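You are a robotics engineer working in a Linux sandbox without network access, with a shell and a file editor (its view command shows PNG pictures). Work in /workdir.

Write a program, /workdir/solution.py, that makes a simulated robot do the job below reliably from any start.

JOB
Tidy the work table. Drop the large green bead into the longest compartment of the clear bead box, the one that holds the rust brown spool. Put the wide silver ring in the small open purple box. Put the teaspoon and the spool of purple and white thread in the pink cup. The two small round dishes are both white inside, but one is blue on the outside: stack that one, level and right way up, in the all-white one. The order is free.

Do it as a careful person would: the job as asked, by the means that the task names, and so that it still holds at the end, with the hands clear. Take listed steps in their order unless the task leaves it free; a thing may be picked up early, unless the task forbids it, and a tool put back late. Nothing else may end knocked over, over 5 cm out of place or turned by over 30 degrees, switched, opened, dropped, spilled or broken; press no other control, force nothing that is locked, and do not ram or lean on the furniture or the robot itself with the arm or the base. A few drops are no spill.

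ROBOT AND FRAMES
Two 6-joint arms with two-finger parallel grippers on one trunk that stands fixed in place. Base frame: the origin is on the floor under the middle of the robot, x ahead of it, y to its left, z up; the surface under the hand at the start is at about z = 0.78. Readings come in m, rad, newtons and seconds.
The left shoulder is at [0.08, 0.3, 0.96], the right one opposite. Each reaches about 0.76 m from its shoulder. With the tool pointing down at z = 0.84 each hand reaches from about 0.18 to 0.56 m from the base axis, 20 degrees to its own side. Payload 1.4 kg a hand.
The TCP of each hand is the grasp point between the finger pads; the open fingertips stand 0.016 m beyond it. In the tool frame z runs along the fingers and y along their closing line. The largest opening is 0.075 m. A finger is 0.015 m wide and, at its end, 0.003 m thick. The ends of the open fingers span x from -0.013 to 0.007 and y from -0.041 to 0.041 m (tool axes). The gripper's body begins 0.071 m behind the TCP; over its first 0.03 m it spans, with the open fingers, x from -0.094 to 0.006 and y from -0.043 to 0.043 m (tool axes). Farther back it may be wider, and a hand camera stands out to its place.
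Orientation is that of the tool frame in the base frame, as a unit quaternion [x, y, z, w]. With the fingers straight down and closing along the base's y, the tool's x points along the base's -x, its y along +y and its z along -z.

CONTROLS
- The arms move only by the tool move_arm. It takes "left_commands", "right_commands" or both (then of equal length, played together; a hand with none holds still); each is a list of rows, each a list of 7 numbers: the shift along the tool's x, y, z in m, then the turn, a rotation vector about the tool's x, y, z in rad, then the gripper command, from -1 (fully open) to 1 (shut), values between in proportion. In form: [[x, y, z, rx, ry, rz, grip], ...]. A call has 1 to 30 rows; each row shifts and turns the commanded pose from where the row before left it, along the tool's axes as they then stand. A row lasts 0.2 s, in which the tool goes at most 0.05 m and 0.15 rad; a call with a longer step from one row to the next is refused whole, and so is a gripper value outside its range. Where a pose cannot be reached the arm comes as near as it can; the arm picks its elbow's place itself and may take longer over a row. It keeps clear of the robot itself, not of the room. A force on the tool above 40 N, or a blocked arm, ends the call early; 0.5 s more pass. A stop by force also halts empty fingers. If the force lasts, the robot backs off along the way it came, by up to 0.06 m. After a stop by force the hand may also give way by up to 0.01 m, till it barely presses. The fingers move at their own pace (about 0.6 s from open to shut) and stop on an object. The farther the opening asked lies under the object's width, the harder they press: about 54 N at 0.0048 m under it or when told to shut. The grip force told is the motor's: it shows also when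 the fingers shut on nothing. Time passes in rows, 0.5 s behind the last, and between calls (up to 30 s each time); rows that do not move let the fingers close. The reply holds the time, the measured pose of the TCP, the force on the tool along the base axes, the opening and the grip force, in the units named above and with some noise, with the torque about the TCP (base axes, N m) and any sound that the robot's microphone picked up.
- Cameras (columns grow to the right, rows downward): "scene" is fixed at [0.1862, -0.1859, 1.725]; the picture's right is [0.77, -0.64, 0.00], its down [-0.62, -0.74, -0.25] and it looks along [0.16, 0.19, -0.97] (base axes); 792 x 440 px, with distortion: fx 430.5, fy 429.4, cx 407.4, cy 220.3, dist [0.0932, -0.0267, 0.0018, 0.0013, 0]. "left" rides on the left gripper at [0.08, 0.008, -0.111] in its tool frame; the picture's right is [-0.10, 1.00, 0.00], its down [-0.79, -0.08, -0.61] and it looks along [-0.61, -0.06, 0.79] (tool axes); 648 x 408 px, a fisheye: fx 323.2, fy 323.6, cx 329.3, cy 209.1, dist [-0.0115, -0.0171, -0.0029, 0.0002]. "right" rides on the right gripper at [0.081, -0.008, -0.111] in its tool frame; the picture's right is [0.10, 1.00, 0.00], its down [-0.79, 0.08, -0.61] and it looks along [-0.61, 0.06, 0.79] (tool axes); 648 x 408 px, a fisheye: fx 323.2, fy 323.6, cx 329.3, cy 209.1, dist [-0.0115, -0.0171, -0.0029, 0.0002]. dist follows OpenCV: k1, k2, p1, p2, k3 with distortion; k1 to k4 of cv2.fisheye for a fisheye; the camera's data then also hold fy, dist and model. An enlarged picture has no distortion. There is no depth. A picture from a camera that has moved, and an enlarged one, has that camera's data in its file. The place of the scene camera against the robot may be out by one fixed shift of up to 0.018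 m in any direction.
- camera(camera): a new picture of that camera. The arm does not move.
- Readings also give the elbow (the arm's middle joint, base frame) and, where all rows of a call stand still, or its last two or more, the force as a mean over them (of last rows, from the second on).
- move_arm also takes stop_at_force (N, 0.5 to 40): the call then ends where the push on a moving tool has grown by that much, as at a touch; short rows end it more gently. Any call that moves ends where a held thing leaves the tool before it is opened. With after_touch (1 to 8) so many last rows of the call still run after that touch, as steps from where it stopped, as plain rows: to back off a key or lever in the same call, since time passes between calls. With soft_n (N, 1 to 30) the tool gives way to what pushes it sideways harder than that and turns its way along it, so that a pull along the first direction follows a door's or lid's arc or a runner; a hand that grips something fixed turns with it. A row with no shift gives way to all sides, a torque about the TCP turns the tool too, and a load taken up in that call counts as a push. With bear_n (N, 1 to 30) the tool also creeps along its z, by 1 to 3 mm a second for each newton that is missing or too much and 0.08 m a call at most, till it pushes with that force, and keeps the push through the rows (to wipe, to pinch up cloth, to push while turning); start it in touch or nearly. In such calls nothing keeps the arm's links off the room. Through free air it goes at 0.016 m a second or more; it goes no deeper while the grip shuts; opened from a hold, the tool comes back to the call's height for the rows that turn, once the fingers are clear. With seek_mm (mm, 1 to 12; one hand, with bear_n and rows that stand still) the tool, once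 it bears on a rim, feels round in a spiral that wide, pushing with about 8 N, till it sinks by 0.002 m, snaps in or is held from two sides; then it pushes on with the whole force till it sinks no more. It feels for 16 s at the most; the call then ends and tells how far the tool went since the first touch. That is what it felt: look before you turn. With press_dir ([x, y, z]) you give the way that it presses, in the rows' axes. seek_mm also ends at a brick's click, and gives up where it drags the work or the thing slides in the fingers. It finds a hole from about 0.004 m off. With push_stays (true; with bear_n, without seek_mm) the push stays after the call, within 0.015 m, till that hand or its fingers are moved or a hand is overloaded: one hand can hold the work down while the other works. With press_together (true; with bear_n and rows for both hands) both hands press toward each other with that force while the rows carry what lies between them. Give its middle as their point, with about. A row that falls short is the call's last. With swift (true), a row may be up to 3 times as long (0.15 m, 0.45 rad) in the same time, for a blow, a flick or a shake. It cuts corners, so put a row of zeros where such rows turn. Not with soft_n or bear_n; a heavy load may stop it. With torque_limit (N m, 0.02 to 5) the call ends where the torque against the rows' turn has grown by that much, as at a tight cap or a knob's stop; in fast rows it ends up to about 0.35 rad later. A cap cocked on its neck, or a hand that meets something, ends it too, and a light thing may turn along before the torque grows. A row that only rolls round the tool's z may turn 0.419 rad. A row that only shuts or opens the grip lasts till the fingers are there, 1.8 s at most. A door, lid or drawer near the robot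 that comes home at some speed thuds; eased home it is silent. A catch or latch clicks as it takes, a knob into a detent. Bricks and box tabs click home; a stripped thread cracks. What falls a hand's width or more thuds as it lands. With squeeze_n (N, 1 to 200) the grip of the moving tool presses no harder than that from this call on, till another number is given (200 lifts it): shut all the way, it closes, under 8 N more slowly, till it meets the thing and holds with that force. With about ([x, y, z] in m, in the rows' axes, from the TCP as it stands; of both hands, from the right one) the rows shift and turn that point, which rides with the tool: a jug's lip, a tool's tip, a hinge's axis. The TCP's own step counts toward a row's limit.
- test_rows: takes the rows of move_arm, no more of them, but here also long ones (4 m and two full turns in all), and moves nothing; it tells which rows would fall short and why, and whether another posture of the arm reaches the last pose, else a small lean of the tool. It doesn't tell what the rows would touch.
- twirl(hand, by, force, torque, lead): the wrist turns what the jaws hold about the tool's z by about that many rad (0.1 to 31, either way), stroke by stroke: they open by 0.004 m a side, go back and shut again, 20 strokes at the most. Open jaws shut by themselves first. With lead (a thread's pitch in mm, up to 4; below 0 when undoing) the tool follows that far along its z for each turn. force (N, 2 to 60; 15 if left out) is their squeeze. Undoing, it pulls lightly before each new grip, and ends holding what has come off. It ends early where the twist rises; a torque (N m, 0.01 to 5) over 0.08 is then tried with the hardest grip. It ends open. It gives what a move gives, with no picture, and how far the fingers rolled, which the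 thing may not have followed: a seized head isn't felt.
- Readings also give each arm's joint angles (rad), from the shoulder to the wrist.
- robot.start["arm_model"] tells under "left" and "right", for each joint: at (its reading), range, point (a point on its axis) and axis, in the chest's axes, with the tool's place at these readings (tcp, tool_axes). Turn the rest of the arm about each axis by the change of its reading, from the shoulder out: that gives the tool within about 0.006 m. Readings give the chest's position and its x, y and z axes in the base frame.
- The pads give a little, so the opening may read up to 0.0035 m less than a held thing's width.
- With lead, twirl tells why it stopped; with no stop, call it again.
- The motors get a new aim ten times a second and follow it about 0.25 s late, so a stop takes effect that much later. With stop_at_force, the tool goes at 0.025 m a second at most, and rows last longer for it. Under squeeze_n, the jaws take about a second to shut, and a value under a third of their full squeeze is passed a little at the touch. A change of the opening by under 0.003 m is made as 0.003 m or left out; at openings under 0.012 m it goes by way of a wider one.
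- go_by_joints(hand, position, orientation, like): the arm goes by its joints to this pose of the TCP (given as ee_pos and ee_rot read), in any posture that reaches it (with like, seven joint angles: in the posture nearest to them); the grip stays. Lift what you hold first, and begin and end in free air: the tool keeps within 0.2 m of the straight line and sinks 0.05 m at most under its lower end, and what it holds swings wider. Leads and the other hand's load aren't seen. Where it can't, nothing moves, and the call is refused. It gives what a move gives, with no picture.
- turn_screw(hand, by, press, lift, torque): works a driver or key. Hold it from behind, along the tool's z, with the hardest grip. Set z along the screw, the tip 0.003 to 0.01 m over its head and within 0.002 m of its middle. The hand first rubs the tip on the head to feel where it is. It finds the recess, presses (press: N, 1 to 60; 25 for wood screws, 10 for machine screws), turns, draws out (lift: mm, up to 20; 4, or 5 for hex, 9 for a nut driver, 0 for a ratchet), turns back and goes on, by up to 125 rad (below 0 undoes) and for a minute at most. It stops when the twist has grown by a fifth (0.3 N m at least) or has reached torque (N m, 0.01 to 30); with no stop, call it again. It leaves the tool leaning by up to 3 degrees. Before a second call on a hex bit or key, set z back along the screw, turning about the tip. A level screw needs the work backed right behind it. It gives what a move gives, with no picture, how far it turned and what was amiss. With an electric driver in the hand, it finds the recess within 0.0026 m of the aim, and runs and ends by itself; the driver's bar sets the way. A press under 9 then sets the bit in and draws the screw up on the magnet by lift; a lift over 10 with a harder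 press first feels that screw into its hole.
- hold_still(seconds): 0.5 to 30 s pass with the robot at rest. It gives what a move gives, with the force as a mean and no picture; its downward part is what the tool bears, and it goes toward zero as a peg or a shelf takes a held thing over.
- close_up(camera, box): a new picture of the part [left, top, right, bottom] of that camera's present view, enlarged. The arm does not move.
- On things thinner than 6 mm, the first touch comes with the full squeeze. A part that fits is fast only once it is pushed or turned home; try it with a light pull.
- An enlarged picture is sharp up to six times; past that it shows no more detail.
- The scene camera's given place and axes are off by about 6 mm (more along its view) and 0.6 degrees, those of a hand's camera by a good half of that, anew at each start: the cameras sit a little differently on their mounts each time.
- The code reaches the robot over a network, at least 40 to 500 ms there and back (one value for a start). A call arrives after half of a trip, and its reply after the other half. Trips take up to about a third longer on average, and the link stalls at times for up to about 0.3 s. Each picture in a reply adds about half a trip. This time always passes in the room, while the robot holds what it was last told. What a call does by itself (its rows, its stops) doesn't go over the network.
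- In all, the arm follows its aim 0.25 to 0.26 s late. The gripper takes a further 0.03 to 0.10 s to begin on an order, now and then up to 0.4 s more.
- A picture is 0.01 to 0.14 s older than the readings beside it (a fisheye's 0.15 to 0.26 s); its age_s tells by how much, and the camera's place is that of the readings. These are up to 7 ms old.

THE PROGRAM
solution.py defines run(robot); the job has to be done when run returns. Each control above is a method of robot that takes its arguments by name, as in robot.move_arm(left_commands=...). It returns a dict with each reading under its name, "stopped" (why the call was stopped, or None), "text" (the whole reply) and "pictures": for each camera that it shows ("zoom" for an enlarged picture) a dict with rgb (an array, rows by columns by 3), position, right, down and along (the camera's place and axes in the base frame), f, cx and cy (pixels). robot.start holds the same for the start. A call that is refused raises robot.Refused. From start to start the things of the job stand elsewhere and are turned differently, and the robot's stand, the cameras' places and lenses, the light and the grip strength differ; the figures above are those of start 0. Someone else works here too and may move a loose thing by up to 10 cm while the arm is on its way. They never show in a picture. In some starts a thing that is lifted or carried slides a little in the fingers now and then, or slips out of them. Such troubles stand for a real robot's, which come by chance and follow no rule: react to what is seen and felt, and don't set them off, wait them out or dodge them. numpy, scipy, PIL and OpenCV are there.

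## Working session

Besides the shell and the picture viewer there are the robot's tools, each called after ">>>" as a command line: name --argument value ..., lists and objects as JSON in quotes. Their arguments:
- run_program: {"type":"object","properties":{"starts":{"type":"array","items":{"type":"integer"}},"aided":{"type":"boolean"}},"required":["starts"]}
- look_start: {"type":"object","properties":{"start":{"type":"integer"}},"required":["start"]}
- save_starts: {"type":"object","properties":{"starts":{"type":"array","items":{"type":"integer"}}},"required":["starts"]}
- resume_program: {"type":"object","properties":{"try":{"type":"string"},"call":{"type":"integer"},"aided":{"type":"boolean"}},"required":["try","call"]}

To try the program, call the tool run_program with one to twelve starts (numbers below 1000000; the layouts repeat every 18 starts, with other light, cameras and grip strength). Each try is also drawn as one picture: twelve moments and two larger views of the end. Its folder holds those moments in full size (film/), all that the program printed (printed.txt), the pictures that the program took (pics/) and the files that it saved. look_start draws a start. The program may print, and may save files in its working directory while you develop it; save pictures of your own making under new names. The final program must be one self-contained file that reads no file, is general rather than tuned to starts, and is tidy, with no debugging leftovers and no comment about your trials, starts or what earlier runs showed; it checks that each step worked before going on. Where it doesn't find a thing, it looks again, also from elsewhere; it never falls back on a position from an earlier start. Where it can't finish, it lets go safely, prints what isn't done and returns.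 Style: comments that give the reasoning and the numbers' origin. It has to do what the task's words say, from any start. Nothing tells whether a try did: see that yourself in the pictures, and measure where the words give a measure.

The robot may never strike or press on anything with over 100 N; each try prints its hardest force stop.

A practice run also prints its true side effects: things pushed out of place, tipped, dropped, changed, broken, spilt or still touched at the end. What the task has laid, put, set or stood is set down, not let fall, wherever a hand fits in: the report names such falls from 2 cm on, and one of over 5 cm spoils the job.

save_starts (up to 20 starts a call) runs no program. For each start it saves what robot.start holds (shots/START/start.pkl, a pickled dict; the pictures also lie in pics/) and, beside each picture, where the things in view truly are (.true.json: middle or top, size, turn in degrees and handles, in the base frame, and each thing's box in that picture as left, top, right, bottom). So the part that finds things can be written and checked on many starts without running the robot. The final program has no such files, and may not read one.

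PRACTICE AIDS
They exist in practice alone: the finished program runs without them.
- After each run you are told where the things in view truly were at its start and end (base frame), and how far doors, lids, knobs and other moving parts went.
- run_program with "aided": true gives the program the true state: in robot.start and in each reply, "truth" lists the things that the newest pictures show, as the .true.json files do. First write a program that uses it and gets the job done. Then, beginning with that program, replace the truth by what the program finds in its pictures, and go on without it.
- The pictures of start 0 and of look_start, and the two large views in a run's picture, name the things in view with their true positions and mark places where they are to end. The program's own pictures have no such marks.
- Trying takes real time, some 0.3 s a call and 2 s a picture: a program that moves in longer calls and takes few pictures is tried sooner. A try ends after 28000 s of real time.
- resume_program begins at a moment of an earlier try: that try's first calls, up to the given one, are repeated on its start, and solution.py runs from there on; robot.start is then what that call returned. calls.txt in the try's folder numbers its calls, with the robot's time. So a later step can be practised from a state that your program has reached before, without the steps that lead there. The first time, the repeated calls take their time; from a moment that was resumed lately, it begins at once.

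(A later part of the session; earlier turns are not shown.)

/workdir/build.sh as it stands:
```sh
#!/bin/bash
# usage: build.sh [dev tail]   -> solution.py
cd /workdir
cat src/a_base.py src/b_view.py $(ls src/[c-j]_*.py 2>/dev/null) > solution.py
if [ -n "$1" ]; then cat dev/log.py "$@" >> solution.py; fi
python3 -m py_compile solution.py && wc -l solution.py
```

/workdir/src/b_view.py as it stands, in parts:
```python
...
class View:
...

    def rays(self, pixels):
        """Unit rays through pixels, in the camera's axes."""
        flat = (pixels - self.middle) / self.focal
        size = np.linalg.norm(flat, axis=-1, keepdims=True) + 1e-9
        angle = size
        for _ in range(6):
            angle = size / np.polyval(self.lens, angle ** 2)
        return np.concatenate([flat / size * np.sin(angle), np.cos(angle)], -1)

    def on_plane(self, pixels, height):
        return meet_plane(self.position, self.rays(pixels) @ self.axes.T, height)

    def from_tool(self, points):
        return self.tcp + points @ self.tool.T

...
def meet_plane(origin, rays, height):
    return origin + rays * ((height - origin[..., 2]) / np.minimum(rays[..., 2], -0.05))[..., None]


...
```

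```bash
cd /workdir && cat src/e_jobs.py
```

```text
# ------------------------------------------------------------------ the five jobs

HEADINGS = rad(np.arange(-180, 180, 15))
SLANTS = rad([-25, -10, 0, 8, 14, 20, 27, 34, 40])      # of the fingers along a long thing
LIFT = 0.07 * UP                    # enough for a dish that swings down in the fingers to come clear
NO_PLACE = -1000.0                  # the score of a hold in which a thing cannot go into its goal


class Options:
    """Tool poses to choose from. Costs are reckoned in millimetres of lost clearance. The hand
    comes by the stops of way, and leaves to go; both are given as offsets from the pose."""

    def __init__(self, tcps, axes, cost, way=None, go=LIFT):
        self.tcps, self.axes, self.cost = tcps, axes, cost
        if way is None:     # down to a thing on the table: a look from far, one from just over it, a last stop
            way = [0.058 * UP - 0.05 * axes[..., 2], 0.036 * UP, 0.01 * UP]
        *self.way, self.go = (np.broadcast_to(offset, tcps.shape) for offset in (*way, go))

    def __getitem__(self, index):
        return Options(self.tcps[index], self.axes[index], self.cost[index], [stop[index] for stop in self.way], self.go[index])

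    def course(self, arm):
        """The postures at all stops of the way in, at the pose, and at the end of the way out."""
        return np.array([arm.kin.solve(self.tcps + offset, self.axes) for offset in (*self.way, 0, self.go)])


def pinch(points, axes, depth):
    """The TCPs that bring these points between the pads, with the fingers' lowest corner depth below."""
    x, z = grid(np.arange(-0.03, 0.0061, 0.001), np.arange(TIP - 0.025, TIP + 1e-6, 0.001))
    pad = np.stack([x, 0 * x, z], -1)[x >= np.interp(-z, -FINGER[:, 0], FINGER[:, 1]) - 1e-6]
    heights = axes[:, 2] @ pad.T
    heights -= heights.min(1, keepdims=True) + depth
    weights = np.exp(-(heights / 0.0012) ** 2 - ((pad - [0, 0, TIP]) ** 2).sum(1) / 0.02 ** 2)
    return points - apply(axes, weights @ pad / weights.sum(1, keepdims=True))


def round_about(point, depth, cost_of_tilt):
    """Grasps from above of a thing that is round about the vertical through this point."""
    heading, tilt = grid(HEADINGS, rad([-24, -12, 0, 12, 24, 34, 42, 48]))
    axes = tool_axes(heading, tilt)
    return Options(pinch(point, axes, depth), axes, cost_of_tilt * np.abs(tilt))


def slanting(toward, camera, slant, aside):
    """Tool axes for a long thing that lies along toward: the fingers slant that way and lean
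    aside round it; the camera is ahead of them (1) or behind them (-1)."""
    return turn(aside[:, None] * toward) @ tool_axes(heading_of(toward) + np.pi * (camera > 0), -camera * slant)


def lowered(held, axes, own_point, places, floor):
    """The TCPs that bring a point of the held thing over these places, and its lowest point to floor."""
    tcps = places - axes @ held.at(own_point)
    tcps[:, 2] = floor - (axes[:, 2] @ held.at(held.shape.points).T).min(1)
    return tcps


def hanging(direction, heading, lean, aside):
    """Tool axes that point a direction of the tool's x-z plane down, with the fingers toward
    heading; its upper end then leans back toward the hand by lean, and sideways by aside."""
    tilt = np.arctan2(direction[0], direction[2])
    heading = heading + np.pi * (tilt < 0)
    return turn(aside[:, None] * level(heading)) @ tool_axes(heading, tilt - np.sign(tilt) * lean)


def room_in_cup(cup, points):
    """How far inside the cup's wall these points are; ample for those above its rim."""
    own = cup.own(points)
    inside = np.interp(own[..., 2], [CUP_FLOOR, CUP_HEIGHT], CUP_INSIDE) - np.hypot(own[..., 0], own[..., 1])
    return np.where(own[..., 2] < CUP_HEIGHT + 0.01, inside, 1.0).min(-1)


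def slid(arm, views, shifts, swings, others):
    """The held thing as the views show it, if it has slid by about one of these shifts along itself and
    swung by about one of these angles round the pads. Across itself it cannot slide far and stay held."""
    thing, (tcp, axes) = arm.carried(), arm.pose
    along, normal, pads = thing.axes[:, 0], axes[:, 1], tcp + TIP / 2 * axes[:, 2]
    guesses = [thing.moved(shift * along).swung(pads, swing * normal) for shift, swing in zip(*grid(shifts, swings))]
    ways = np.array([[*0.003 * along, 0, 0, 0], [*0.0004 * np.cross(normal, along), 0, 0, 0],
                     [*0.05 * np.cross(normal, thing.middle - pads), *0.05 * normal]])
    return best_fit(guesses, views, ways, others)


class Job:
    """One thing and where it goes."""
    name = goal = None
    opening = width = None      # fingers apart on the way in; least and most reading on the thing
    squeeze = 25                # newtons
    looks = 2                   # at so many stops of the way to the goal the hand looks
    watched = False             # whether the other hand then looks on from the side
    after = ()                  # what has to be in the goal first
    elevations = (1.4, 0.9, 0.9)    # of the looks that check the outcome

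    def grasps(self, thing):
        raise NotImplementedError

    def places(self, bench, arm, held):
        raise NotImplementedError

    def least_score(self, bench):
        """With no better score for its place, the thing is rather laid out anew and taken again."""
        return NO_PLACE

    def in_hand(self, bench, arm, view, beside):
        """The held thing as the hand's view and the views from beside show it; None if they do not."""
        return None

    def spot(self, bench):
        """Where to look for the thing once it is in its goal."""
        return bench.things[self.goal].middle

    def sees_goal(self, bench, views):
        return bench.follow_up(self.goal, views)

    def resting(self, bench, views):
        """The thing as these views show it in its goal; None if it is not rightly there."""
        raise NotImplementedError


class BeadJob(Job):
    name, goal, opening, width = "bead", "bead box", 0.036, (0.009, 0.021)
    elevations = (1.4, 1.1, 1.1)

    def grasps(self, thing):
        return round_about(thing.middle, 0.006, 6)

    def places(self, bench, arm, held):
        """As deep in the free half of the compartment as the fingers fit. The box is far off, so the hand leans over
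        its front rows, at worst nearly level and high up; but with one finger under the bead, that would stay on it."""
        case = bench.things[self.goal]
        heading, tilt, roll, along, fall = grid(rad(np.arange(-60, 61, 15)), rad(np.arange(25, 91, 5)), rad(np.arange(-60, 61, 15)),
                                                [0.045, 0.06], np.geomspace(0.02, 0.11, 15))
        axes = tool_axes(heading, tilt, roll)
        places = case.at(np.stack([along, np.full_like(along, CELL_Y), 0 * along], -1))
        tcps = lowered(held, axes, held.shape.middle, places, case.position[2] + 0.002 + fall)
        over = 0.045 * UP - 0.02 * axes[:, :, 2]
        return Options(tcps, axes, 300 * fall + 60 * np.abs(along - 0.06), [over, 0.35 * over], over)[np.abs(axes[:, 2, 1]) < 0.55]

    def spot(self, bench):
        return bench.things[self.goal].at(np.array([0.06, CELL_Y, 0.01]))

    def resting(self, bench, views):
        """The frosted walls hide it from some sides, so each view is tried by itself. From the steepest view in reach
        only a fifth of it shows if it lies against the near wall, but nothing else in there is green."""
        case = bench.things[self.goal]
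        floor = case.at(np.array([0, CELL_Y, 0.002]))
        half = np.abs(case.axes[:2, :2]) @ [CASE_HALF[0], CELL_HALF]
        for view in views:
            for thing in candidates(self.name, [view], floor[:2] - half, floor[:2] + half, lambda points: floor[2], [], 0.12):
                x, y, _ = case.own(thing.middle)
                if abs(y - CELL_Y) < CELL_HALF - 0.003 and abs(x) < CASE_HALF[0]:
                    return thing
        return None


class RingJob(Job):
    name, goal, opening, width = "ring", "purple box", 0.047, (0.022, 0.032)

    def grasps(self, thing):
        # The ring is 6 mm high, so the fingertips go right down to the table.
        return round_about(thing.middle - 0.0015 * UP, 0.003, 10)

    def places(self, bench, arm, held):
        box = bench.things[self.goal]
        heading, tilt, roll, fall = grid(HEADINGS, rad([0, 12, 24, 34]), rad(np.arange(-180, 180, 45)), [0.005, 0.008, 0.012, 0.016])
        axes = tool_axes(heading, tilt, roll)
        slant = np.arccos(np.clip(axes[:, 2] @ held.axes[:, 2], -1, 1))
        tcps = lowered(held, axes, held.shape.middle, box.position, box.position[2] + BOX_FLOOR + fall)
        return Options(tcps, axes, 1200 * fall + 10 * slant, [0.075 * UP, 0.03 * UP, 0.01 * UP])

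    def resting(self, bench, views):
        box = bench.things[self.goal]
        floor = box.at(BOX_FLOOR * UP)
        for thing in candidates(self.name, views, floor[:2] - 0.04, floor[:2] + 0.04, lambda points: floor[2], []):
            if np.abs(box.own(thing.middle)[:2]).max() < 0.035:
                return thing
        return None


class DishJob(Job):
    """The dish is wider than the fingers open, so it is pinched by its wall, one finger in it and one under it."""
    name, goal, opening, width, squeeze = "blue dish", "white dish", 0.02, (0.007, 0.015), 45
    SLOPE = rad(42)

    def grasps(self, thing):
        heading, roll = grid(rad(np.arange(-180, 180, 7.5)), rad([-90, 90]))
        axes = thing.axes @ tool_axes(heading, np.pi / 2 - self.SLOPE, roll)
        rim, back = thing.at(0.0225 * UP - 0.0535 * level(heading)), -axes[:, :, 2]
        # The pads widen toward -x, so their middle is 4 mm that way. The thin lip gives no hold; from a centimetre
        # under it the wall reads 11 mm thick, most of it outside the rim's line, so the fingers keep 3.5 mm that way.
        return Options(rim + axes @ [0.004, 0, 0.014 - TIP] - 0.0035 * np.sign(axes[:, 2:, 1]) * axes[:, :, 1], axes, 0 * heading,
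                       [0.07 * back + 0.04 * UP, 0.04 * back, 0.012 * back])

    def places(self, bench, arm, held):
        under = bench.things[self.goal]
        axes = turn(rad(np.arange(-180, 180, 7.5))[:, None] * UP) @ held.axes.T
        tcps = under.position + (NESTED + 0.003) * UP - axes @ held.position
        return Options(tcps, axes, np.zeros(len(axes)), [LIFT + 0.015 * UP, 0.025 * UP, 0.01 * UP], -0.04 * axes[:, :, 2])

    def in_hand(self, bench, arm, view, beside):
        """By its rim or, if it has swung down so far that the hand sees that edge on, by its blue outside."""
        dish, (tcp, axes) = fit_rim(arm.carried(), [view]), arm.pose
        if dish.contrast > RIM_SEEN:
            return dish
        guesses = [arm.carried().named("dish's outside").moved(out * axes[:, 2]).swung(tcp + TIP / 2 * axes[:, 2], axes @ [down, aside, 0])
                   for down, aside, out in zip(*grid(rad(np.arange(-60, 61, 7.5)), rad([-20, 0, 20]), [0, 0.008]))]
        outside = best_fit(guesses, [view], ANY_WAY[:5], [])
        return outside.named(self.name) if outside.contrast > SURE and outside.seen > 0.4 else None

    @staticmethod
    def stacked(rim, under):
        """Whether a rim is level, and as high as that of a dish in the one under it."""
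        return rim.contrast > RIM_SEEN and rim.axes[2, 2] > np.cos(rad(6)) and abs(rim.position[2] - under.position[2] - NESTED) < 0.006

    def sees_goal(self, bench, views):
        """The upper dish hides the lower one, so the stack is known by its rim's height."""
        under = bench.things[self.goal]
        old = under.position
        for rim in candidates(self.name, views, old[:2] - STRAYING, old[:2] + STRAYING, lambda points: old[2] + NESTED, []):
            rim = fit_rim(rim, views)
            if self.stacked(rim, under):
                if np.linalg.norm((rim.position - old)[:2]) > 0.02:
                    bench.things[self.goal] = under.moved((rim.position - old) * [1, 1, 0])
                return True
        return bench.follow_up(self.goal, views)

    def resting(self, bench, views):
        under = bench.things[self.goal]
        dish = fit_rim(Thing(self.name, under.position + NESTED * UP, np.eye(3)), views)
        return dish if self.stacked(dish, under) and np.linalg.norm((dish.position - under.position)[:2]) < 0.012 else None


class SpoolJob(Job):
    """The spool is longer than the cup is wide. It is taken near one end with the fingers slanting
    along it, so that it can be stood up in the cup without the hand lying flat."""
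    name, goal, opening, width, watched = "spool", "cup", 0.056, (0.03, 0.042), True
    elevations = (1.0, 1.0, 1.0)    # from straight above one looks through its core

    def grasps(self, thing):
        if abs(thing.axes[2, 0]) > 0.7:     # it has come to stand on end
            return round_about(thing.middle + 0.031 * UP, 0.007, 0)
        end, from_middle, camera, slant, aside = grid([-1, 1], [0.0, 0.025, 0.031], [-1, 1], SLANTS, rad([-20, -10, 0, 10, 20]))
        toward = end[:, None] * thing.axes[:, 0]        # from the fingers to the end that goes down
        axes = slanting(toward, camera, slant, aside)
        tcps = pinch(thing.middle - from_middle[:, None] * toward, axes, 0.010)
        return Options(tcps, axes, 10 * np.abs(aside) + 300 * np.abs(from_middle - 0.025) + 20 * np.maximum(0.3 - slant, 0))

    def places(self, bench, arm, held):
        cup = bench.things[self.goal]
        end = np.sign(held.axes[:, 0] @ (held.middle - [0, 0, TIP / 2]))
        heading, lean, aside, fall = grid(HEADINGS, rad([-6, 0, 6, 12]), rad([-8, 0, 8]), [0.003, 0.007, 0.012, 0.018, 0.026, 0.035])
        axes = hanging(end * held.axes[:, 0], heading, lean, aside)
        foot = held.shape.middle + [end * SPOOL_HALF, 0, 0]
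        tcps = lowered(held, axes, foot, cup.position, cup.position[2] + CUP_FLOOR + fall)
        room = room_in_cup(cup, in_base(tcps, axes, held.at(held.shape.points)))
        cost = 700 * fall + 30 * np.hypot(lean, aside) + 3000 * np.maximum(0.003 - room, 0)
        at_rim = (CUP_HEIGHT - CUP_FLOOR - fall)[:, None] * UP
        return Options(tcps, axes, cost, [at_rim + 0.03 * UP, at_rim + 0.008 * UP, at_rim - 0.016 * UP, 0.015 * UP])[room > 0]

    def least_score(self, bench):
        return NO_PLACE if self.name in bench.laid_anew else -16        # that of a fall of 2.5 cm

    def in_hand(self, bench, arm, view, beside):
        # It is still above the cup, so what is seen of the cup bounds it.
        spool = slid(arm, [view, *beside[-1:]], [-0.012, 0, 0.012], rad(np.arange(-40, 41, 5)), bench.besides(self.name, self.goal))
        return spool if spool.contrast > FAIR else None

    def resting(self, bench, views):
        """Its top stands out of the cup; its foot is as nearly under that as the wall allows."""
        cup = bench.things[self.goal]
        guesses = [Thing("spool's top", cup.at(np.array([x, y, CUP_FLOOR + 2 * SPOOL_HALF])), np.eye(3))
                   for x, y in zip(*grid(*[np.arange(-0.03, 0.031, 0.0075)] * 2))]
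        top = best_fit(guesses, views, ANY_WAY[:3], [])
        x, y, z = cup.own(top.position)
        if top.contrast < FAIR or np.hypot(x, y) > 0.036 or not 0.085 < z < 0.11:
            return None
        foot = cup.at(np.array([x, y, 0]) * min(1, 0.007 / (np.hypot(x, y) + 1e-9)) + CUP_FLOOR * UP)
        along = unit(top.position - foot)
        axes = turn(heading_of(along) * UP) @ turn([0, -np.arcsin(along[2]), 0])
        return Thing(self.name, top.position - axes @ [SPOOL_HALF, 0, SPOOL_RADIUS], axes)


class SpoonJob(Job):
    """The spoon goes in bowl first beside the spool, and is held slantwise like it. It would tip the light cup if that were empty."""
    name, goal, opening, width, watched, looks = "spoon", "cup", 0.028, (0.002, 0.013), True, 4
    after = ("spool",)
    elevations = (0.8, 0.8, 1.2)
    POINT = np.array([0.07, 0, 0.011])      # the bowl's tip

    def grasps(self, thing):
        along, camera, slant, aside = grid([-0.018, -0.026, -0.034], [-1, 1], SLANTS, rad([-10, 0, 10]))
        axes = slanting(thing.axes[:, 0], camera, slant, aside)
        points = thing.at(np.stack([along, 0 * along, np.full_like(along, 0.005)], -1))
        # The fingertips just touch the table; when the hand leans, the lower one does.
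        higher = self.opening / 2 * np.abs(np.sin(aside)) - 0.001
        return Options(pinch(points, axes, 0.005) + higher[:, None] * UP, axes, 25 * np.abs(aside) - 150 * along + 20 * np.maximum(0.1 - slant, 0))

    def places(self, bench, arm, held):
        """The bowl goes down by the wall, beyond the spool (side 1) or on the hand's side of it."""
        cup, spool = bench.things[self.goal], bench.things["spool"]
        heading, lean, side, fall = grid(HEADINGS, rad([-10, -5, 0, 5, 10, 15]), [-1, 1], [0.012, 0.018, 0.026, 0.035])
        axes = hanging(held.axes[:, 0], heading, lean, 0 * lean)
        outward = side[:, None] * level(heading)
        # The bowl is 9 mm deep, and its middle 23 mm from its tip.
        radius = np.interp(CUP_FLOOR + fall + 0.023, [CUP_FLOOR, CUP_HEIGHT], CUP_INSIDE) - 0.009
        tcps = lowered(held, axes, np.array([0.047, 0, 0.007]), cup.position + radius[:, None] * outward, cup.position[2] + CUP_FLOOR + fall)
        # Where the spool leans, and where the handle would push its top aside, is the worse side.
        leans = outward @ (spool.middle + np.sign(spool.axes[2, 0]) * SPOOL_HALF * spool.axes[:, 0] - cup.position)
        cost = 400 * fall + 3 * (side < 0) + 500 * (leans + np.maximum(leans + SPOOL_RADIUS - radius + 0.06 * np.tan(side * lean), 0))
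        # The other hand has to see it between the pads from their side, which it cannot do from far round the cup.
        cost += 14 * np.maximum(0.6 - np.abs(axes[:, :2, 1] @ unit((cup.position - bench.other(arm).kin.base)[:2])), 0)
        # The point passes the spool's top far out, and only then, just over the rim, comes inward.
        out = (CUP_INSIDE[1] - 0.005 - ((tcps + axes @ held.at(self.POINT) - cup.position) * outward).sum(1))[:, None] * outward
        at_rim = (CUP_HEIGHT - CUP_FLOOR - fall)[:, None] * UP
        over, back = at_rim + 0.04 * UP + out, -level(heading)
        # The first two stops are off to the side, so that the watching hand sees what lies behind the spoon.
        way = [over + 0.05 * back, over + 0.025 * back, over, at_rim + 0.008 * UP + out, at_rim - 0.002 * UP + 0.5 * out, 0.5 * at_rim]
        return Options(tcps, axes, cost, way, 0.06 * UP - 0.03 * axes[:, :, 2])

    def in_hand(self, bench, arm, view, beside):
        if len(beside) < 3:
            return None
        spoon = slid(arm, beside[-1:], [-0.014, -0.007, 0, 0.007, 0.014], rad(np.arange(-45, 46, 2.5)), bench.besides(self.name))
        return spoon if spoon.contrast > 0.3 else None

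    def resting(self, bench, views):
        cup, guesses = bench.things[self.goal], []
        for heading, lean, back in zip(*grid(rad(np.arange(-180, 180, 7.5)), rad(np.arange(0, 41, 4)), [-0.018, 0.0, 0.018])):
            axes = turn(heading * UP) @ turn([0, np.pi / 2 + lean, 0])
            tip = cup.at((CUP_FLOOR + 0.003) * UP) + back * level(heading)
            guesses.append(Thing("spoon's handle", tip - axes @ self.POINT, axes))
        handle = best_fit(guesses, views, ANY_WAY[:5], bench.besides(self.name))
        spoon = handle.named(self.name)
        return spoon if handle.contrast > 0.3 and -0.01 < room_in_cup(cup, spoon.at(self.POINT)[None]) < 0.04 else None


# Small things first; the spool before the spoon, which then fills the gap that is left.
JOBS = [BeadJob(), RingJob(), DishJob(), SpoolJob(), SpoonJob()]


# ------------------------------------------------------------------ choosing poses

def rate(bench, arm, options, opening, skip=(), held=None, held_skip=()):
    """A score for each option: room round the hand and in the joints, less its cost."""
    course = options.course(arm)
    slack = arm.slack(course).min(0)
    plain = np.where(slack > 0.04, 25 * np.minimum(slack, 0.22) - options.cost - arm.dislike(course[0]), -np.inf)
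    scores = np.full(len(plain), -np.inf)
    order = np.argsort(-plain)[:np.isfinite(plain).sum()]
    for first in range(0, len(order), 300):
        some = order[first:first + 300]
        if plain[some[0]] < scores.max() - 8:   # the rest could hardly catch up
            break
        fingers, rest = np.full(len(some), 0.008), np.full(len(some), 0.025)
        for q in np.roll(course[::-1], -1, axis=0):     # the pose itself first, as it rules out the most
            now = bench.clearances(arm, q[some], opening, skip)
            fingers, rest = np.minimum(fingers, now[0]), np.minimum(rest, now[1])
            if held is not None:
                rest = np.minimum(rest, 0.006 + bench.load_clearance(arm, held, q[some], held_skip) * 4)
            keep = (fingers > 0.0015) & (rest > 0.004)
            some, fingers, rest = some[keep], fingers[keep], rest[keep]
            if not len(some):
                break
        scores[some] = plain[some] + 1200 * (fingers - 0.008) + 500 * (rest - 0.025)
    return scores


def plan_place(bench, arm, job, held, stop=None):
    """Score and best pose to let go in. If the hand is at a stop of its way there, it would rather stay on that way."""
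    options = job.places(bench, arm, held)
    if stop is not None:
        tcp, axes = arm.pose
        options.cost = (options.cost + 12 * np.linalg.norm(turn_between(axes, options.axes), axis=1)
                        + 200 * np.linalg.norm(options.tcps + options.way[stop] - tcp, axis=1))
    # The dish's lower finger has to go right down to the other dish's wall.
    skip = (job.name, job.goal) if isinstance(job, DishJob) else (job.name,)
    scores = rate(bench, arm, options, job.width[1] + 0.006, skip, held, (job.name, job.goal, *job.after))
    least = job.least_score(bench) if stop is None else NO_PLACE
    return (scores.max(), options[scores.argmax()]) if (scores > least).any() else (-np.inf, None)


def plan_grasp(bench, job):
    """Score, arm and grasp that do best for both taking the thing and putting it down. The score
    is minus infinity if the grasp only serves to lay the thing out anew."""
    thing, best, plan = bench.things[job.name], -np.inf, (-np.inf, None, None)
    options = job.grasps(thing)
    for arm in bench.arms:
        scores, tried = rate(bench, arm, options, job.opening, (job.name,)), []
        for k in np.argsort(-scores):
            if scores[k] + 6 <= best or len(tried) == 24:       # no place scores over 6
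                break
            held = thing.into(options.tcps[k], options.axes[k])
            # Grasps that hold the thing alike would be put down alike.
            mark = np.append(held.axes[:, 0 if thing.shape.period else 2] * thing.shape.radius, held.middle)
            if all(np.linalg.norm(mark - earlier) > 0.004 for earlier in tried):
                tried.append(mark)
                place = plan_place(bench, arm, job, held)[0]
                total = scores[k] + max(place, job.least_score(bench) - 15)     # the detour has its own risks
                if total > best:
                    best, plan = total, (scores[k] + place, arm, options[k])
    return plan


def plan_laying(bench, arm, job):
    """A pose in which to lay the held thing down again: where it was taken or, if it cannot be
    taken to its goal from there, on free table nearby and turned so that it can."""
    def prospect(option):
        bench.things[job.name] = held.out_of(option.tcps, option.axes)
        score = plan_grasp(bench, job)[0]
        del bench.things[job.name]
        return score

    tcp, axes, held = arm.taken_at
    back = Options(tcp[None], axes[None], np.zeros(1), [LIFT])[0]
    if np.isfinite(prospect(back)):
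        return back
    x, y, swing = grid(*[np.arange(-0.16, 0.161, 0.04)] * 2, rad(np.arange(-180, 180, 30)))
    tcps = tcp + np.stack([x, y, np.full_like(x, TABLE - bench.ground(held.out_of(tcp, axes).middle))], -1)
    turned = turn(swing[:, None] * UP) @ axes
    points = in_base(tcps, turned, held.at(held.shape.points))
    room = np.minimum(bench.distance(points, give=0.1), TRUNK(points) - 0.04).min(1)
    options = Options(tcps, turned, 20 * np.hypot(x, y) - 200 * np.minimum(room, 0.07), [LIFT])
    fitting = (room > 0.025) & (bench.ground(points).max(1) == TABLE) & bench.surely_table(points).all(1)
    scores = np.full(len(x), -np.inf)
    scores[fitting] = rate(bench, arm, options[fitting], job.opening)
    # The best spot for each way of turning it; the first with a good prospect will do.
    spots = [np.where(swing == angle, scores, -np.inf).argmax() for angle in np.unique(swing[np.isfinite(scores)])]
    best, plan = -np.inf, back
    for k in sorted(spots, key=lambda k: -scores[k]):
        if best < -8 and (score := prospect(options[k])) > best:
            best, plan = score, options[k]
    return plan
```

```bash
cd /workdir && cat src/f_work.py
```

```text
# ------------------------------------------------------------------ taking and putting

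def holds(arm):
    return arm.opening > 0.0008     # shut on nothing the fingers read zero


def check_grip(arm):
    if not holds(arm):
        raise Setback(f"the {arm.held.name} has left the fingers")


def approach(bench, arm, option):
    """Travel to the first stop of the way in. False if the robot would not go the whole course."""
    course = option.course(arm)
    return bench.travel(arm, course[0], course[1:])


def come_to(bench, job):
    """Bring an open hand to the first stop of its way to the job's thing. Returns the arm, the grasp,
    and the thing as it was planned for; from there all is seen to stand as the plan has it."""
    for _ in range(8):
        bench.park(*bench.arms)
        _, arm, grasp = plan_grasp(bench, job)
        if grasp is None:
            raise Setback(f"no hand can take the {job.name} where it lies")
        before = dict(bench.things)
        arm.set_opening(job.opening)
        if approach(bench, arm, grasp):
            views = [arm.look()]
            bench.notice_changes(views)
            if bench.in_sight(job.name, views) and all(apart(before[name], bench.things[name]) < 0.01 for name in before):
                return arm, grasp, before[job.name]
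    raise Setback(f"no hand gets to the {job.name}")


def take(bench, job):
    """Take the job's thing and lift it. Returns the arm that holds it."""
    def aim():      # the grasp moves along with the thing
        now = bench.things[job.name]
        swing = now.axes @ planned.axes.T
        if np.linalg.norm(turn_between(planned.axes, now.axes)) > 0.3 or apart(planned, now) > 0.015:
            raise Setback(f"the {job.name} is not where it was")
        return now.middle + swing @ (grasp.tcps - planned.middle), swing @ grasp.axes

    arm, grasp, planned = come_to(bench, job)
    # Should this go fail, the next is rather made in another way; the more so, the oftener it has.
    arm.shunned.append((arm.intended, 4 + arm.dislike(arm.intended)))
    for deeper in (0.0, 0.003):
        tcp, axes = aim()
        arm.advance(tcp + grasp.way[1], axes, 0.07)
        if not bench.follow_up(job.name, [arm.look()]):
            raise Setback(f"the {job.name} is not where it was")
        tcp, axes = aim()
        if not all(arm.advance(tcp + offset, axes, 0.04) for offset in (*grasp.way[1:], deeper * axes[:, 2])):
            raise Setback(f"something is in the way to the {job.name}")
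        arm.set_opening(0.0, job.squeeze)
        if job.width[0] < arm.opening < job.width[1]:
            break
        arm.set_opening(job.opening)            # at best they have caught its edge
        arm.come_out()
    else:
        raise Setback(f"the fingers have not closed on the {job.name}")
    # Closing centres the thing between the pads; along them it is where the hand has got to.
    arm.held = bench.things.pop(job.name).into(tcp + axes @ ((arm.pose[0] - tcp) @ axes * [1, 0, 1]), axes)
    arm.taken_at, arm.way_back = (tcp, axes, arm.held), [tcp + grasp.go]
    arm.come_out()
    check_grip(arm)
    return arm


def post_watcher(bench, arm, point):
    """A hand's own camera sees a long thing end on, so the other hand comes to look at this point from
    the side, from where it leaves the first one room to go on. Returns its view, in a list, if it can."""
    watcher, ahead = bench.other(arm), arm.pose[1][:, 2]
    for _ in range(3):
        views = bench.look_at(point, 0.6, [watcher], [ahead, -ahead])
        if not views or arm.allows(np.array(arm.ahead)):
            return views
        watcher.shunned.append((watcher.intended, np.inf))
    bench.park(watcher)
    return []


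def look_on(bench, watcher, beside):
    """Add a view of the watching hand to its earlier ones. It has not moved, so bare metal shows as what has changed."""
    beside.append(bench.look(watcher))
    if len(beside) > 2:
        beside[-1].take_changes_for("silver", beside[:2])


def close_in(bench, arm, job, place, beside):
    """At the first stops of the way to the goal, see how the goal stands and how the thing is held,
    and mend the plan. Returns the place, or None if the hand has to come anew."""
    for stop in range(job.looks):
        if stop and not arm.advance(place.tcps + place.way[stop], place.axes):
            return None
        check_grip(arm)
        view = arm.look()
        if beside:
            look_on(bench, bench.other(arm), beside)
        elif job.watched and not stop:
            beside += post_watcher(bench, arm, bench.things[job.goal].position + 0.11 * UP)
        was = arm.carried()
        arm.held = (job.in_hand(bench, arm, view, beside) or was).into(*arm.pose)
        bench.notice_changes([view, *beside[-1:]])
        if not stop and not bench.in_sight(job.goal, [view, *beside]):
            return None
        place = plan_place(bench, arm, job, arm.held, stop)[1]
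        # At the last stop the thing is too near its goal for more than a small correction.
        if place is None or stop == job.looks - 1 and apart(was, arm.carried()) > 0.012:
            return None
        if np.linalg.norm(place.tcps + place.way[stop] - arm.pose[0]) > 0.03 or np.linalg.norm(turn_between(arm.pose[1], place.axes)) > 0.6:
            return None
        if not arm.advance(place.tcps + place.way[stop], place.axes):
            return None
    return place


def put(bench, arm, job):
    """Carry the held thing to its goal and set it down. Returns the watching hand's view of the outcome, if any."""
    hindered = False
    for _ in range(8):
        arm.come_out()
        bench.park(bench.other(arm))
        place, beside = plan_place(bench, arm, job, arm.held)[1], []
        if place is None:
            break
        if not approach(bench, arm, place):
            continue
        first, place = arm.intended, close_in(bench, arm, job, place, beside)
        arm.shunned.append((first, 2))
        if place is not None and all(arm.advance(place.tcps + offset, place.axes, 0.04) for offset in place.way[job.looks:]):
            arm.advance(place.tcps, place.axes, 0.03)       # if it stops short here, it rests already
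            check_grip(arm)
            let_go(bench, arm, place.tcps + place.go)
            if len(beside) > 2:     # back where the watching hand first saw it, the hand is no change
                arm.slide(place.tcps + place.way[0])
                look_on(bench, bench.other(arm), beside)
                return beside[-1:]
            return []
        if arm.way_back and arm.held_up:
            if hindered:
                raise Setback(f"something is in the way into the {job.goal}")
            hindered = True
    raise Setback(f"the {job.name} cannot be put down as it is held")


def let_go(bench, arm, way_out):
    arm.set_opening(arm.opening + 0.009)
    bench.things[arm.held.name], arm.held, arm.way_back = arm.carried(), None, [way_out]
    arm.come_out()


def lay_down(bench, arm):
    """Set the held thing down on a spot from which it can be taken anew, or else right under the hand."""
    bench.park(bench.other(arm))
    job = next(job for job in JOBS if job.name == arm.held.name)
    any(approach(bench, arm, plan_laying(bench, arm, job)) for _ in range(3))
    bench.laid_anew.add(job.name)
    arm.held = (job.in_hand(bench, arm, arm.look(), []) or arm.carried()).into(*arm.pose)
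    (tcp, axes), thing = arm.kin.pose(arm.intended), arm.carried()
    drop = thing.at(thing.shape.points)[:, 2].min() - bench.ground(thing.middle) - 0.002
    for rest in (0.04, 0.025, 0.01, 0.0):
        if rest < drop and not arm.advance(tcp - (drop - rest) * UP, axes):
            break
    let_go(bench, arm, arm.pose[0] - 0.04 * axes[:, 2] + 0.02 * UP)


def clear_hands(bench):
    """Take the hands out from among the things, empty, and park them."""
    for _ in range(3):
        try:
            for arm in bench.arms:
                if arm.held:
                    arm.send([STILL] * 3)           # lets the fingers shut if the thing is gone
                    if not holds(arm):
                        bench.things[arm.held.name], arm.held = arm.carried(), None
                if not arm.held and arm.asked_opening == 0:
                    arm.set_opening(arm.opening + 0.012)
                arm.come_out()
                if arm.held:
                    lay_down(bench, arm)
            bench.park(*bench.arms)
            return
        except MISHAPS as setback:
            print(f"Setback: {setback}.")


def is_done(bench, job, beside=()):
    """Whether the job's thing rests in its goal, by the watching hand's view or else by looks from two or three sides."""
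    for views in itertools.chain([beside] if beside else [], bench.look_round(job.spot(bench), job.elevations)):
        thing = job.resting(bench, views) if job.sees_goal(bench, views) else None
        if thing is not None:
            bench.things[job.name], bench.inside[job.name] = thing, job.goal
            return True
    return False


def do(bench, job, amiss):
    """Up to five goes at one job, given what was amiss with it before. Returns what still is, or None once it is seen to be done."""
    if any(name not in bench.inside for name in job.after):
        return f"it has to go in after the {job.after[0]}"
    for arm in bench.arms:
        arm.shunned = []
    for _ in range(5):
        try:
            if job.goal not in bench.things and not bench.find_again(job.goal):
                return f"the {job.goal} is nowhere to be seen"
            if amiss and job.goal == "cup" and bench.cup_has_fallen():
                return "the cup has been knocked over"
            if amiss or job.name not in bench.things:
                found = bench.find_again(job.name)
                # It may have fallen into its goal, or have lain there unseen.
                if not found or np.linalg.norm((bench.things[job.name].middle - job.spot(bench))[:2]) < 0.07:
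                    if is_done(bench, job):
                        return None
                if not found:
                    return "it is nowhere to be seen"
            if is_done(bench, job, put(bench, take(bench, job), job)):
                return None
            amiss = f"it is not seen to rest in the {job.goal}"
        except MISHAPS as setback:
            amiss = str(setback)
        print(f"Setback with the {job.name}: {amiss}.")
        clear_hands(bench)
    return amiss


def run(robot):
    bench, amiss = Bench(robot), {}
    try:
        bench.survey()
        for name in sorted({name for job in JOBS for name in (job.name, job.goal)} - set(bench.things)):
            bench.find_again(name)      # before any hand goes down, since it could be in the way
        for job in 2 * JOBS:            # what fails at first gets a second turn
            if job.name not in bench.inside:
                amiss[job] = do(bench, job, amiss.get(job))
    except MISHAPS as setback:
        print(f"Setback: {setback}.")
    clear_hands(bench)
    for job in JOBS:
        if job.name in bench.inside:
            print(f"The {job.name} is in the {job.goal}.")
        else:
            print(f"Not done: the {job.name} in the {job.goal}; {amiss.get(job, 'the work broke off')}.")
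```

```bash
cd /workdir && cat > unused.py <<'EOF'
import ast,sys,collections
src=open('solution.py').read(); t=ast.parse(src)
uses=collections.Counter()
for n in ast.walk(t):
    if isinstance(n,ast.Name) and isinstance(n.ctx,ast.Load): uses[n.id]+=1
    if isinstance(n,ast.Attribute) and isinstance(n.ctx,ast.Load): uses[n.attr]+=1
for n in ast.walk(t):
    if isinstance(n,(ast.FunctionDef,ast.ClassDef)) and not uses[n.name] and not n.name.startswith('__'): print('def',n.name,n.lineno)
    if isinstance(n,ast.Attribute) and isinstance(n.ctx,ast.Store) and not uses[n.attr]: print('attr',n.attr,n.lineno)
    if isinstance(n,(ast.Import,ast.ImportFrom)):
        for a in n.names:
            if not uses[(a.asname or a.name)]: print('import',a.name)
for n in t.body:
    if isinstance(n,ast.Assign):
        for m in ast.walk(n):
            if isinstance(m,ast.Name) and isinstance(m.ctx,ast.Store) and not uses[m.id]: print('global',m.id,m.lineno)
for f in ast.walk(t):
    if isinstance(f,ast.FunctionDef):
        loads={m.id for m in ast.walk(f) if isinstance(m,ast.Name) and isinstance(m.ctx,ast.Load)}
        for m in ast.walk(f):
            if isinstance(m,ast.Name) and isinstance(m.ctx,ast.Store) and m.id not in loads and m.id!='_': print('local',f.name,m.id,m.lineno)
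        for a in f.args.args:
            if a.arg not in loads and a.arg!='self': print('arg',f.name,a.arg,f.lineno)
print('longest',max(map(len,src.splitlines())), sum(len(l)>130 for l in src.splitlines()))
EOF
python3 unused.py; grep -n -i -E "trial|start [0-9]|run [0-9]|debug|open\(|truth" solution.py
```

```text
def run 2121
def on_plane 473
arg grasps thing 1553
arg places bench 1556
arg places arm 1556
arg places held 1556
arg least_score bench 1559
arg in_hand bench 1563
arg in_hand arm 1563
arg in_hand view 1563
arg in_hand beside 1563
arg resting bench 1574
arg resting views 1574
arg places arm 1586
arg places arm 1622
arg places arm 1653
arg in_hand bench 1659
arg in_hand beside 1659
arg places arm 1707
arg in_hand view 1779
longest 147 22
931:    def match(trial):
933:                   for sign, outline in trial.outlines(view, colour))
```

```bash
cd /workdir && grep -ln on_plane *.py dev/*.py; python3 - <<'EOF'
p='src/b_view.py'; s=open(p).read()
old='''    def on_plane(self, pixels, height):
        return meet_plane(self.position, self.rays(pixels) @ self.axes.T, height)

'''
assert old in s
s=s.replace(old,''); open(p,'w').write(s)
EOF
./build.sh; python3 unused.py | grep -v ^arg; grep -n "\.rays(" solution.py
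```

```text
solution.py
t4.py
2134 solution.py
def run 2118
longest 147 22
```

```bash
cd /workdir && grep -ln "\.rays(" *.py dev/*.py; python3 - <<'EOF'
p='src/b_view.py'; s=open(p).read()
a=s.index('    def rays(self, pixels):'); b=s.index('    def from_tool(self')
print(s[a:b]); s=s[:a]+s[b:]; open(p,'w').write(s)
EOF
./build.sh; python3 - <<'EOF'
import ast,collections
src=open('/workdir/solution.py').read(); t=ast.parse(src)
attr=collections.Counter(n.attr for n in ast.walk(t) if isinstance(n,ast.Attribute) and isinstance(n.ctx,ast.Load))
for c in ast.walk(t):
    if isinstance(c,ast.ClassDef):
        for f in c.body:
            if isinstance(f,ast.FunctionDef) and not attr[f.name] and not f.name.startswith('__'): print(c.name,f.name)
for n in ast.walk(t):
    if isinstance(n,ast.Attribute) and isinstance(n.ctx,ast.Store) and not attr[n.attr]: print('attr',n.attr,n.lineno)
EOF
cp -r src src_bak_032
```

```text
    def rays(self, pixels):
        """Unit rays through pixels, in the camera's axes."""
        flat = (pixels - self.middle) / self.focal
        size = np.linalg.norm(flat, axis=-1, keepdims=True) + 1e-9
        angle = size
        for _ in range(6):
            angle = size / np.polyval(self.lens, angle ** 2)
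        return np.concatenate([flat / size * np.sin(angle), np.cos(angle)], -1)


2125 solution.py
```

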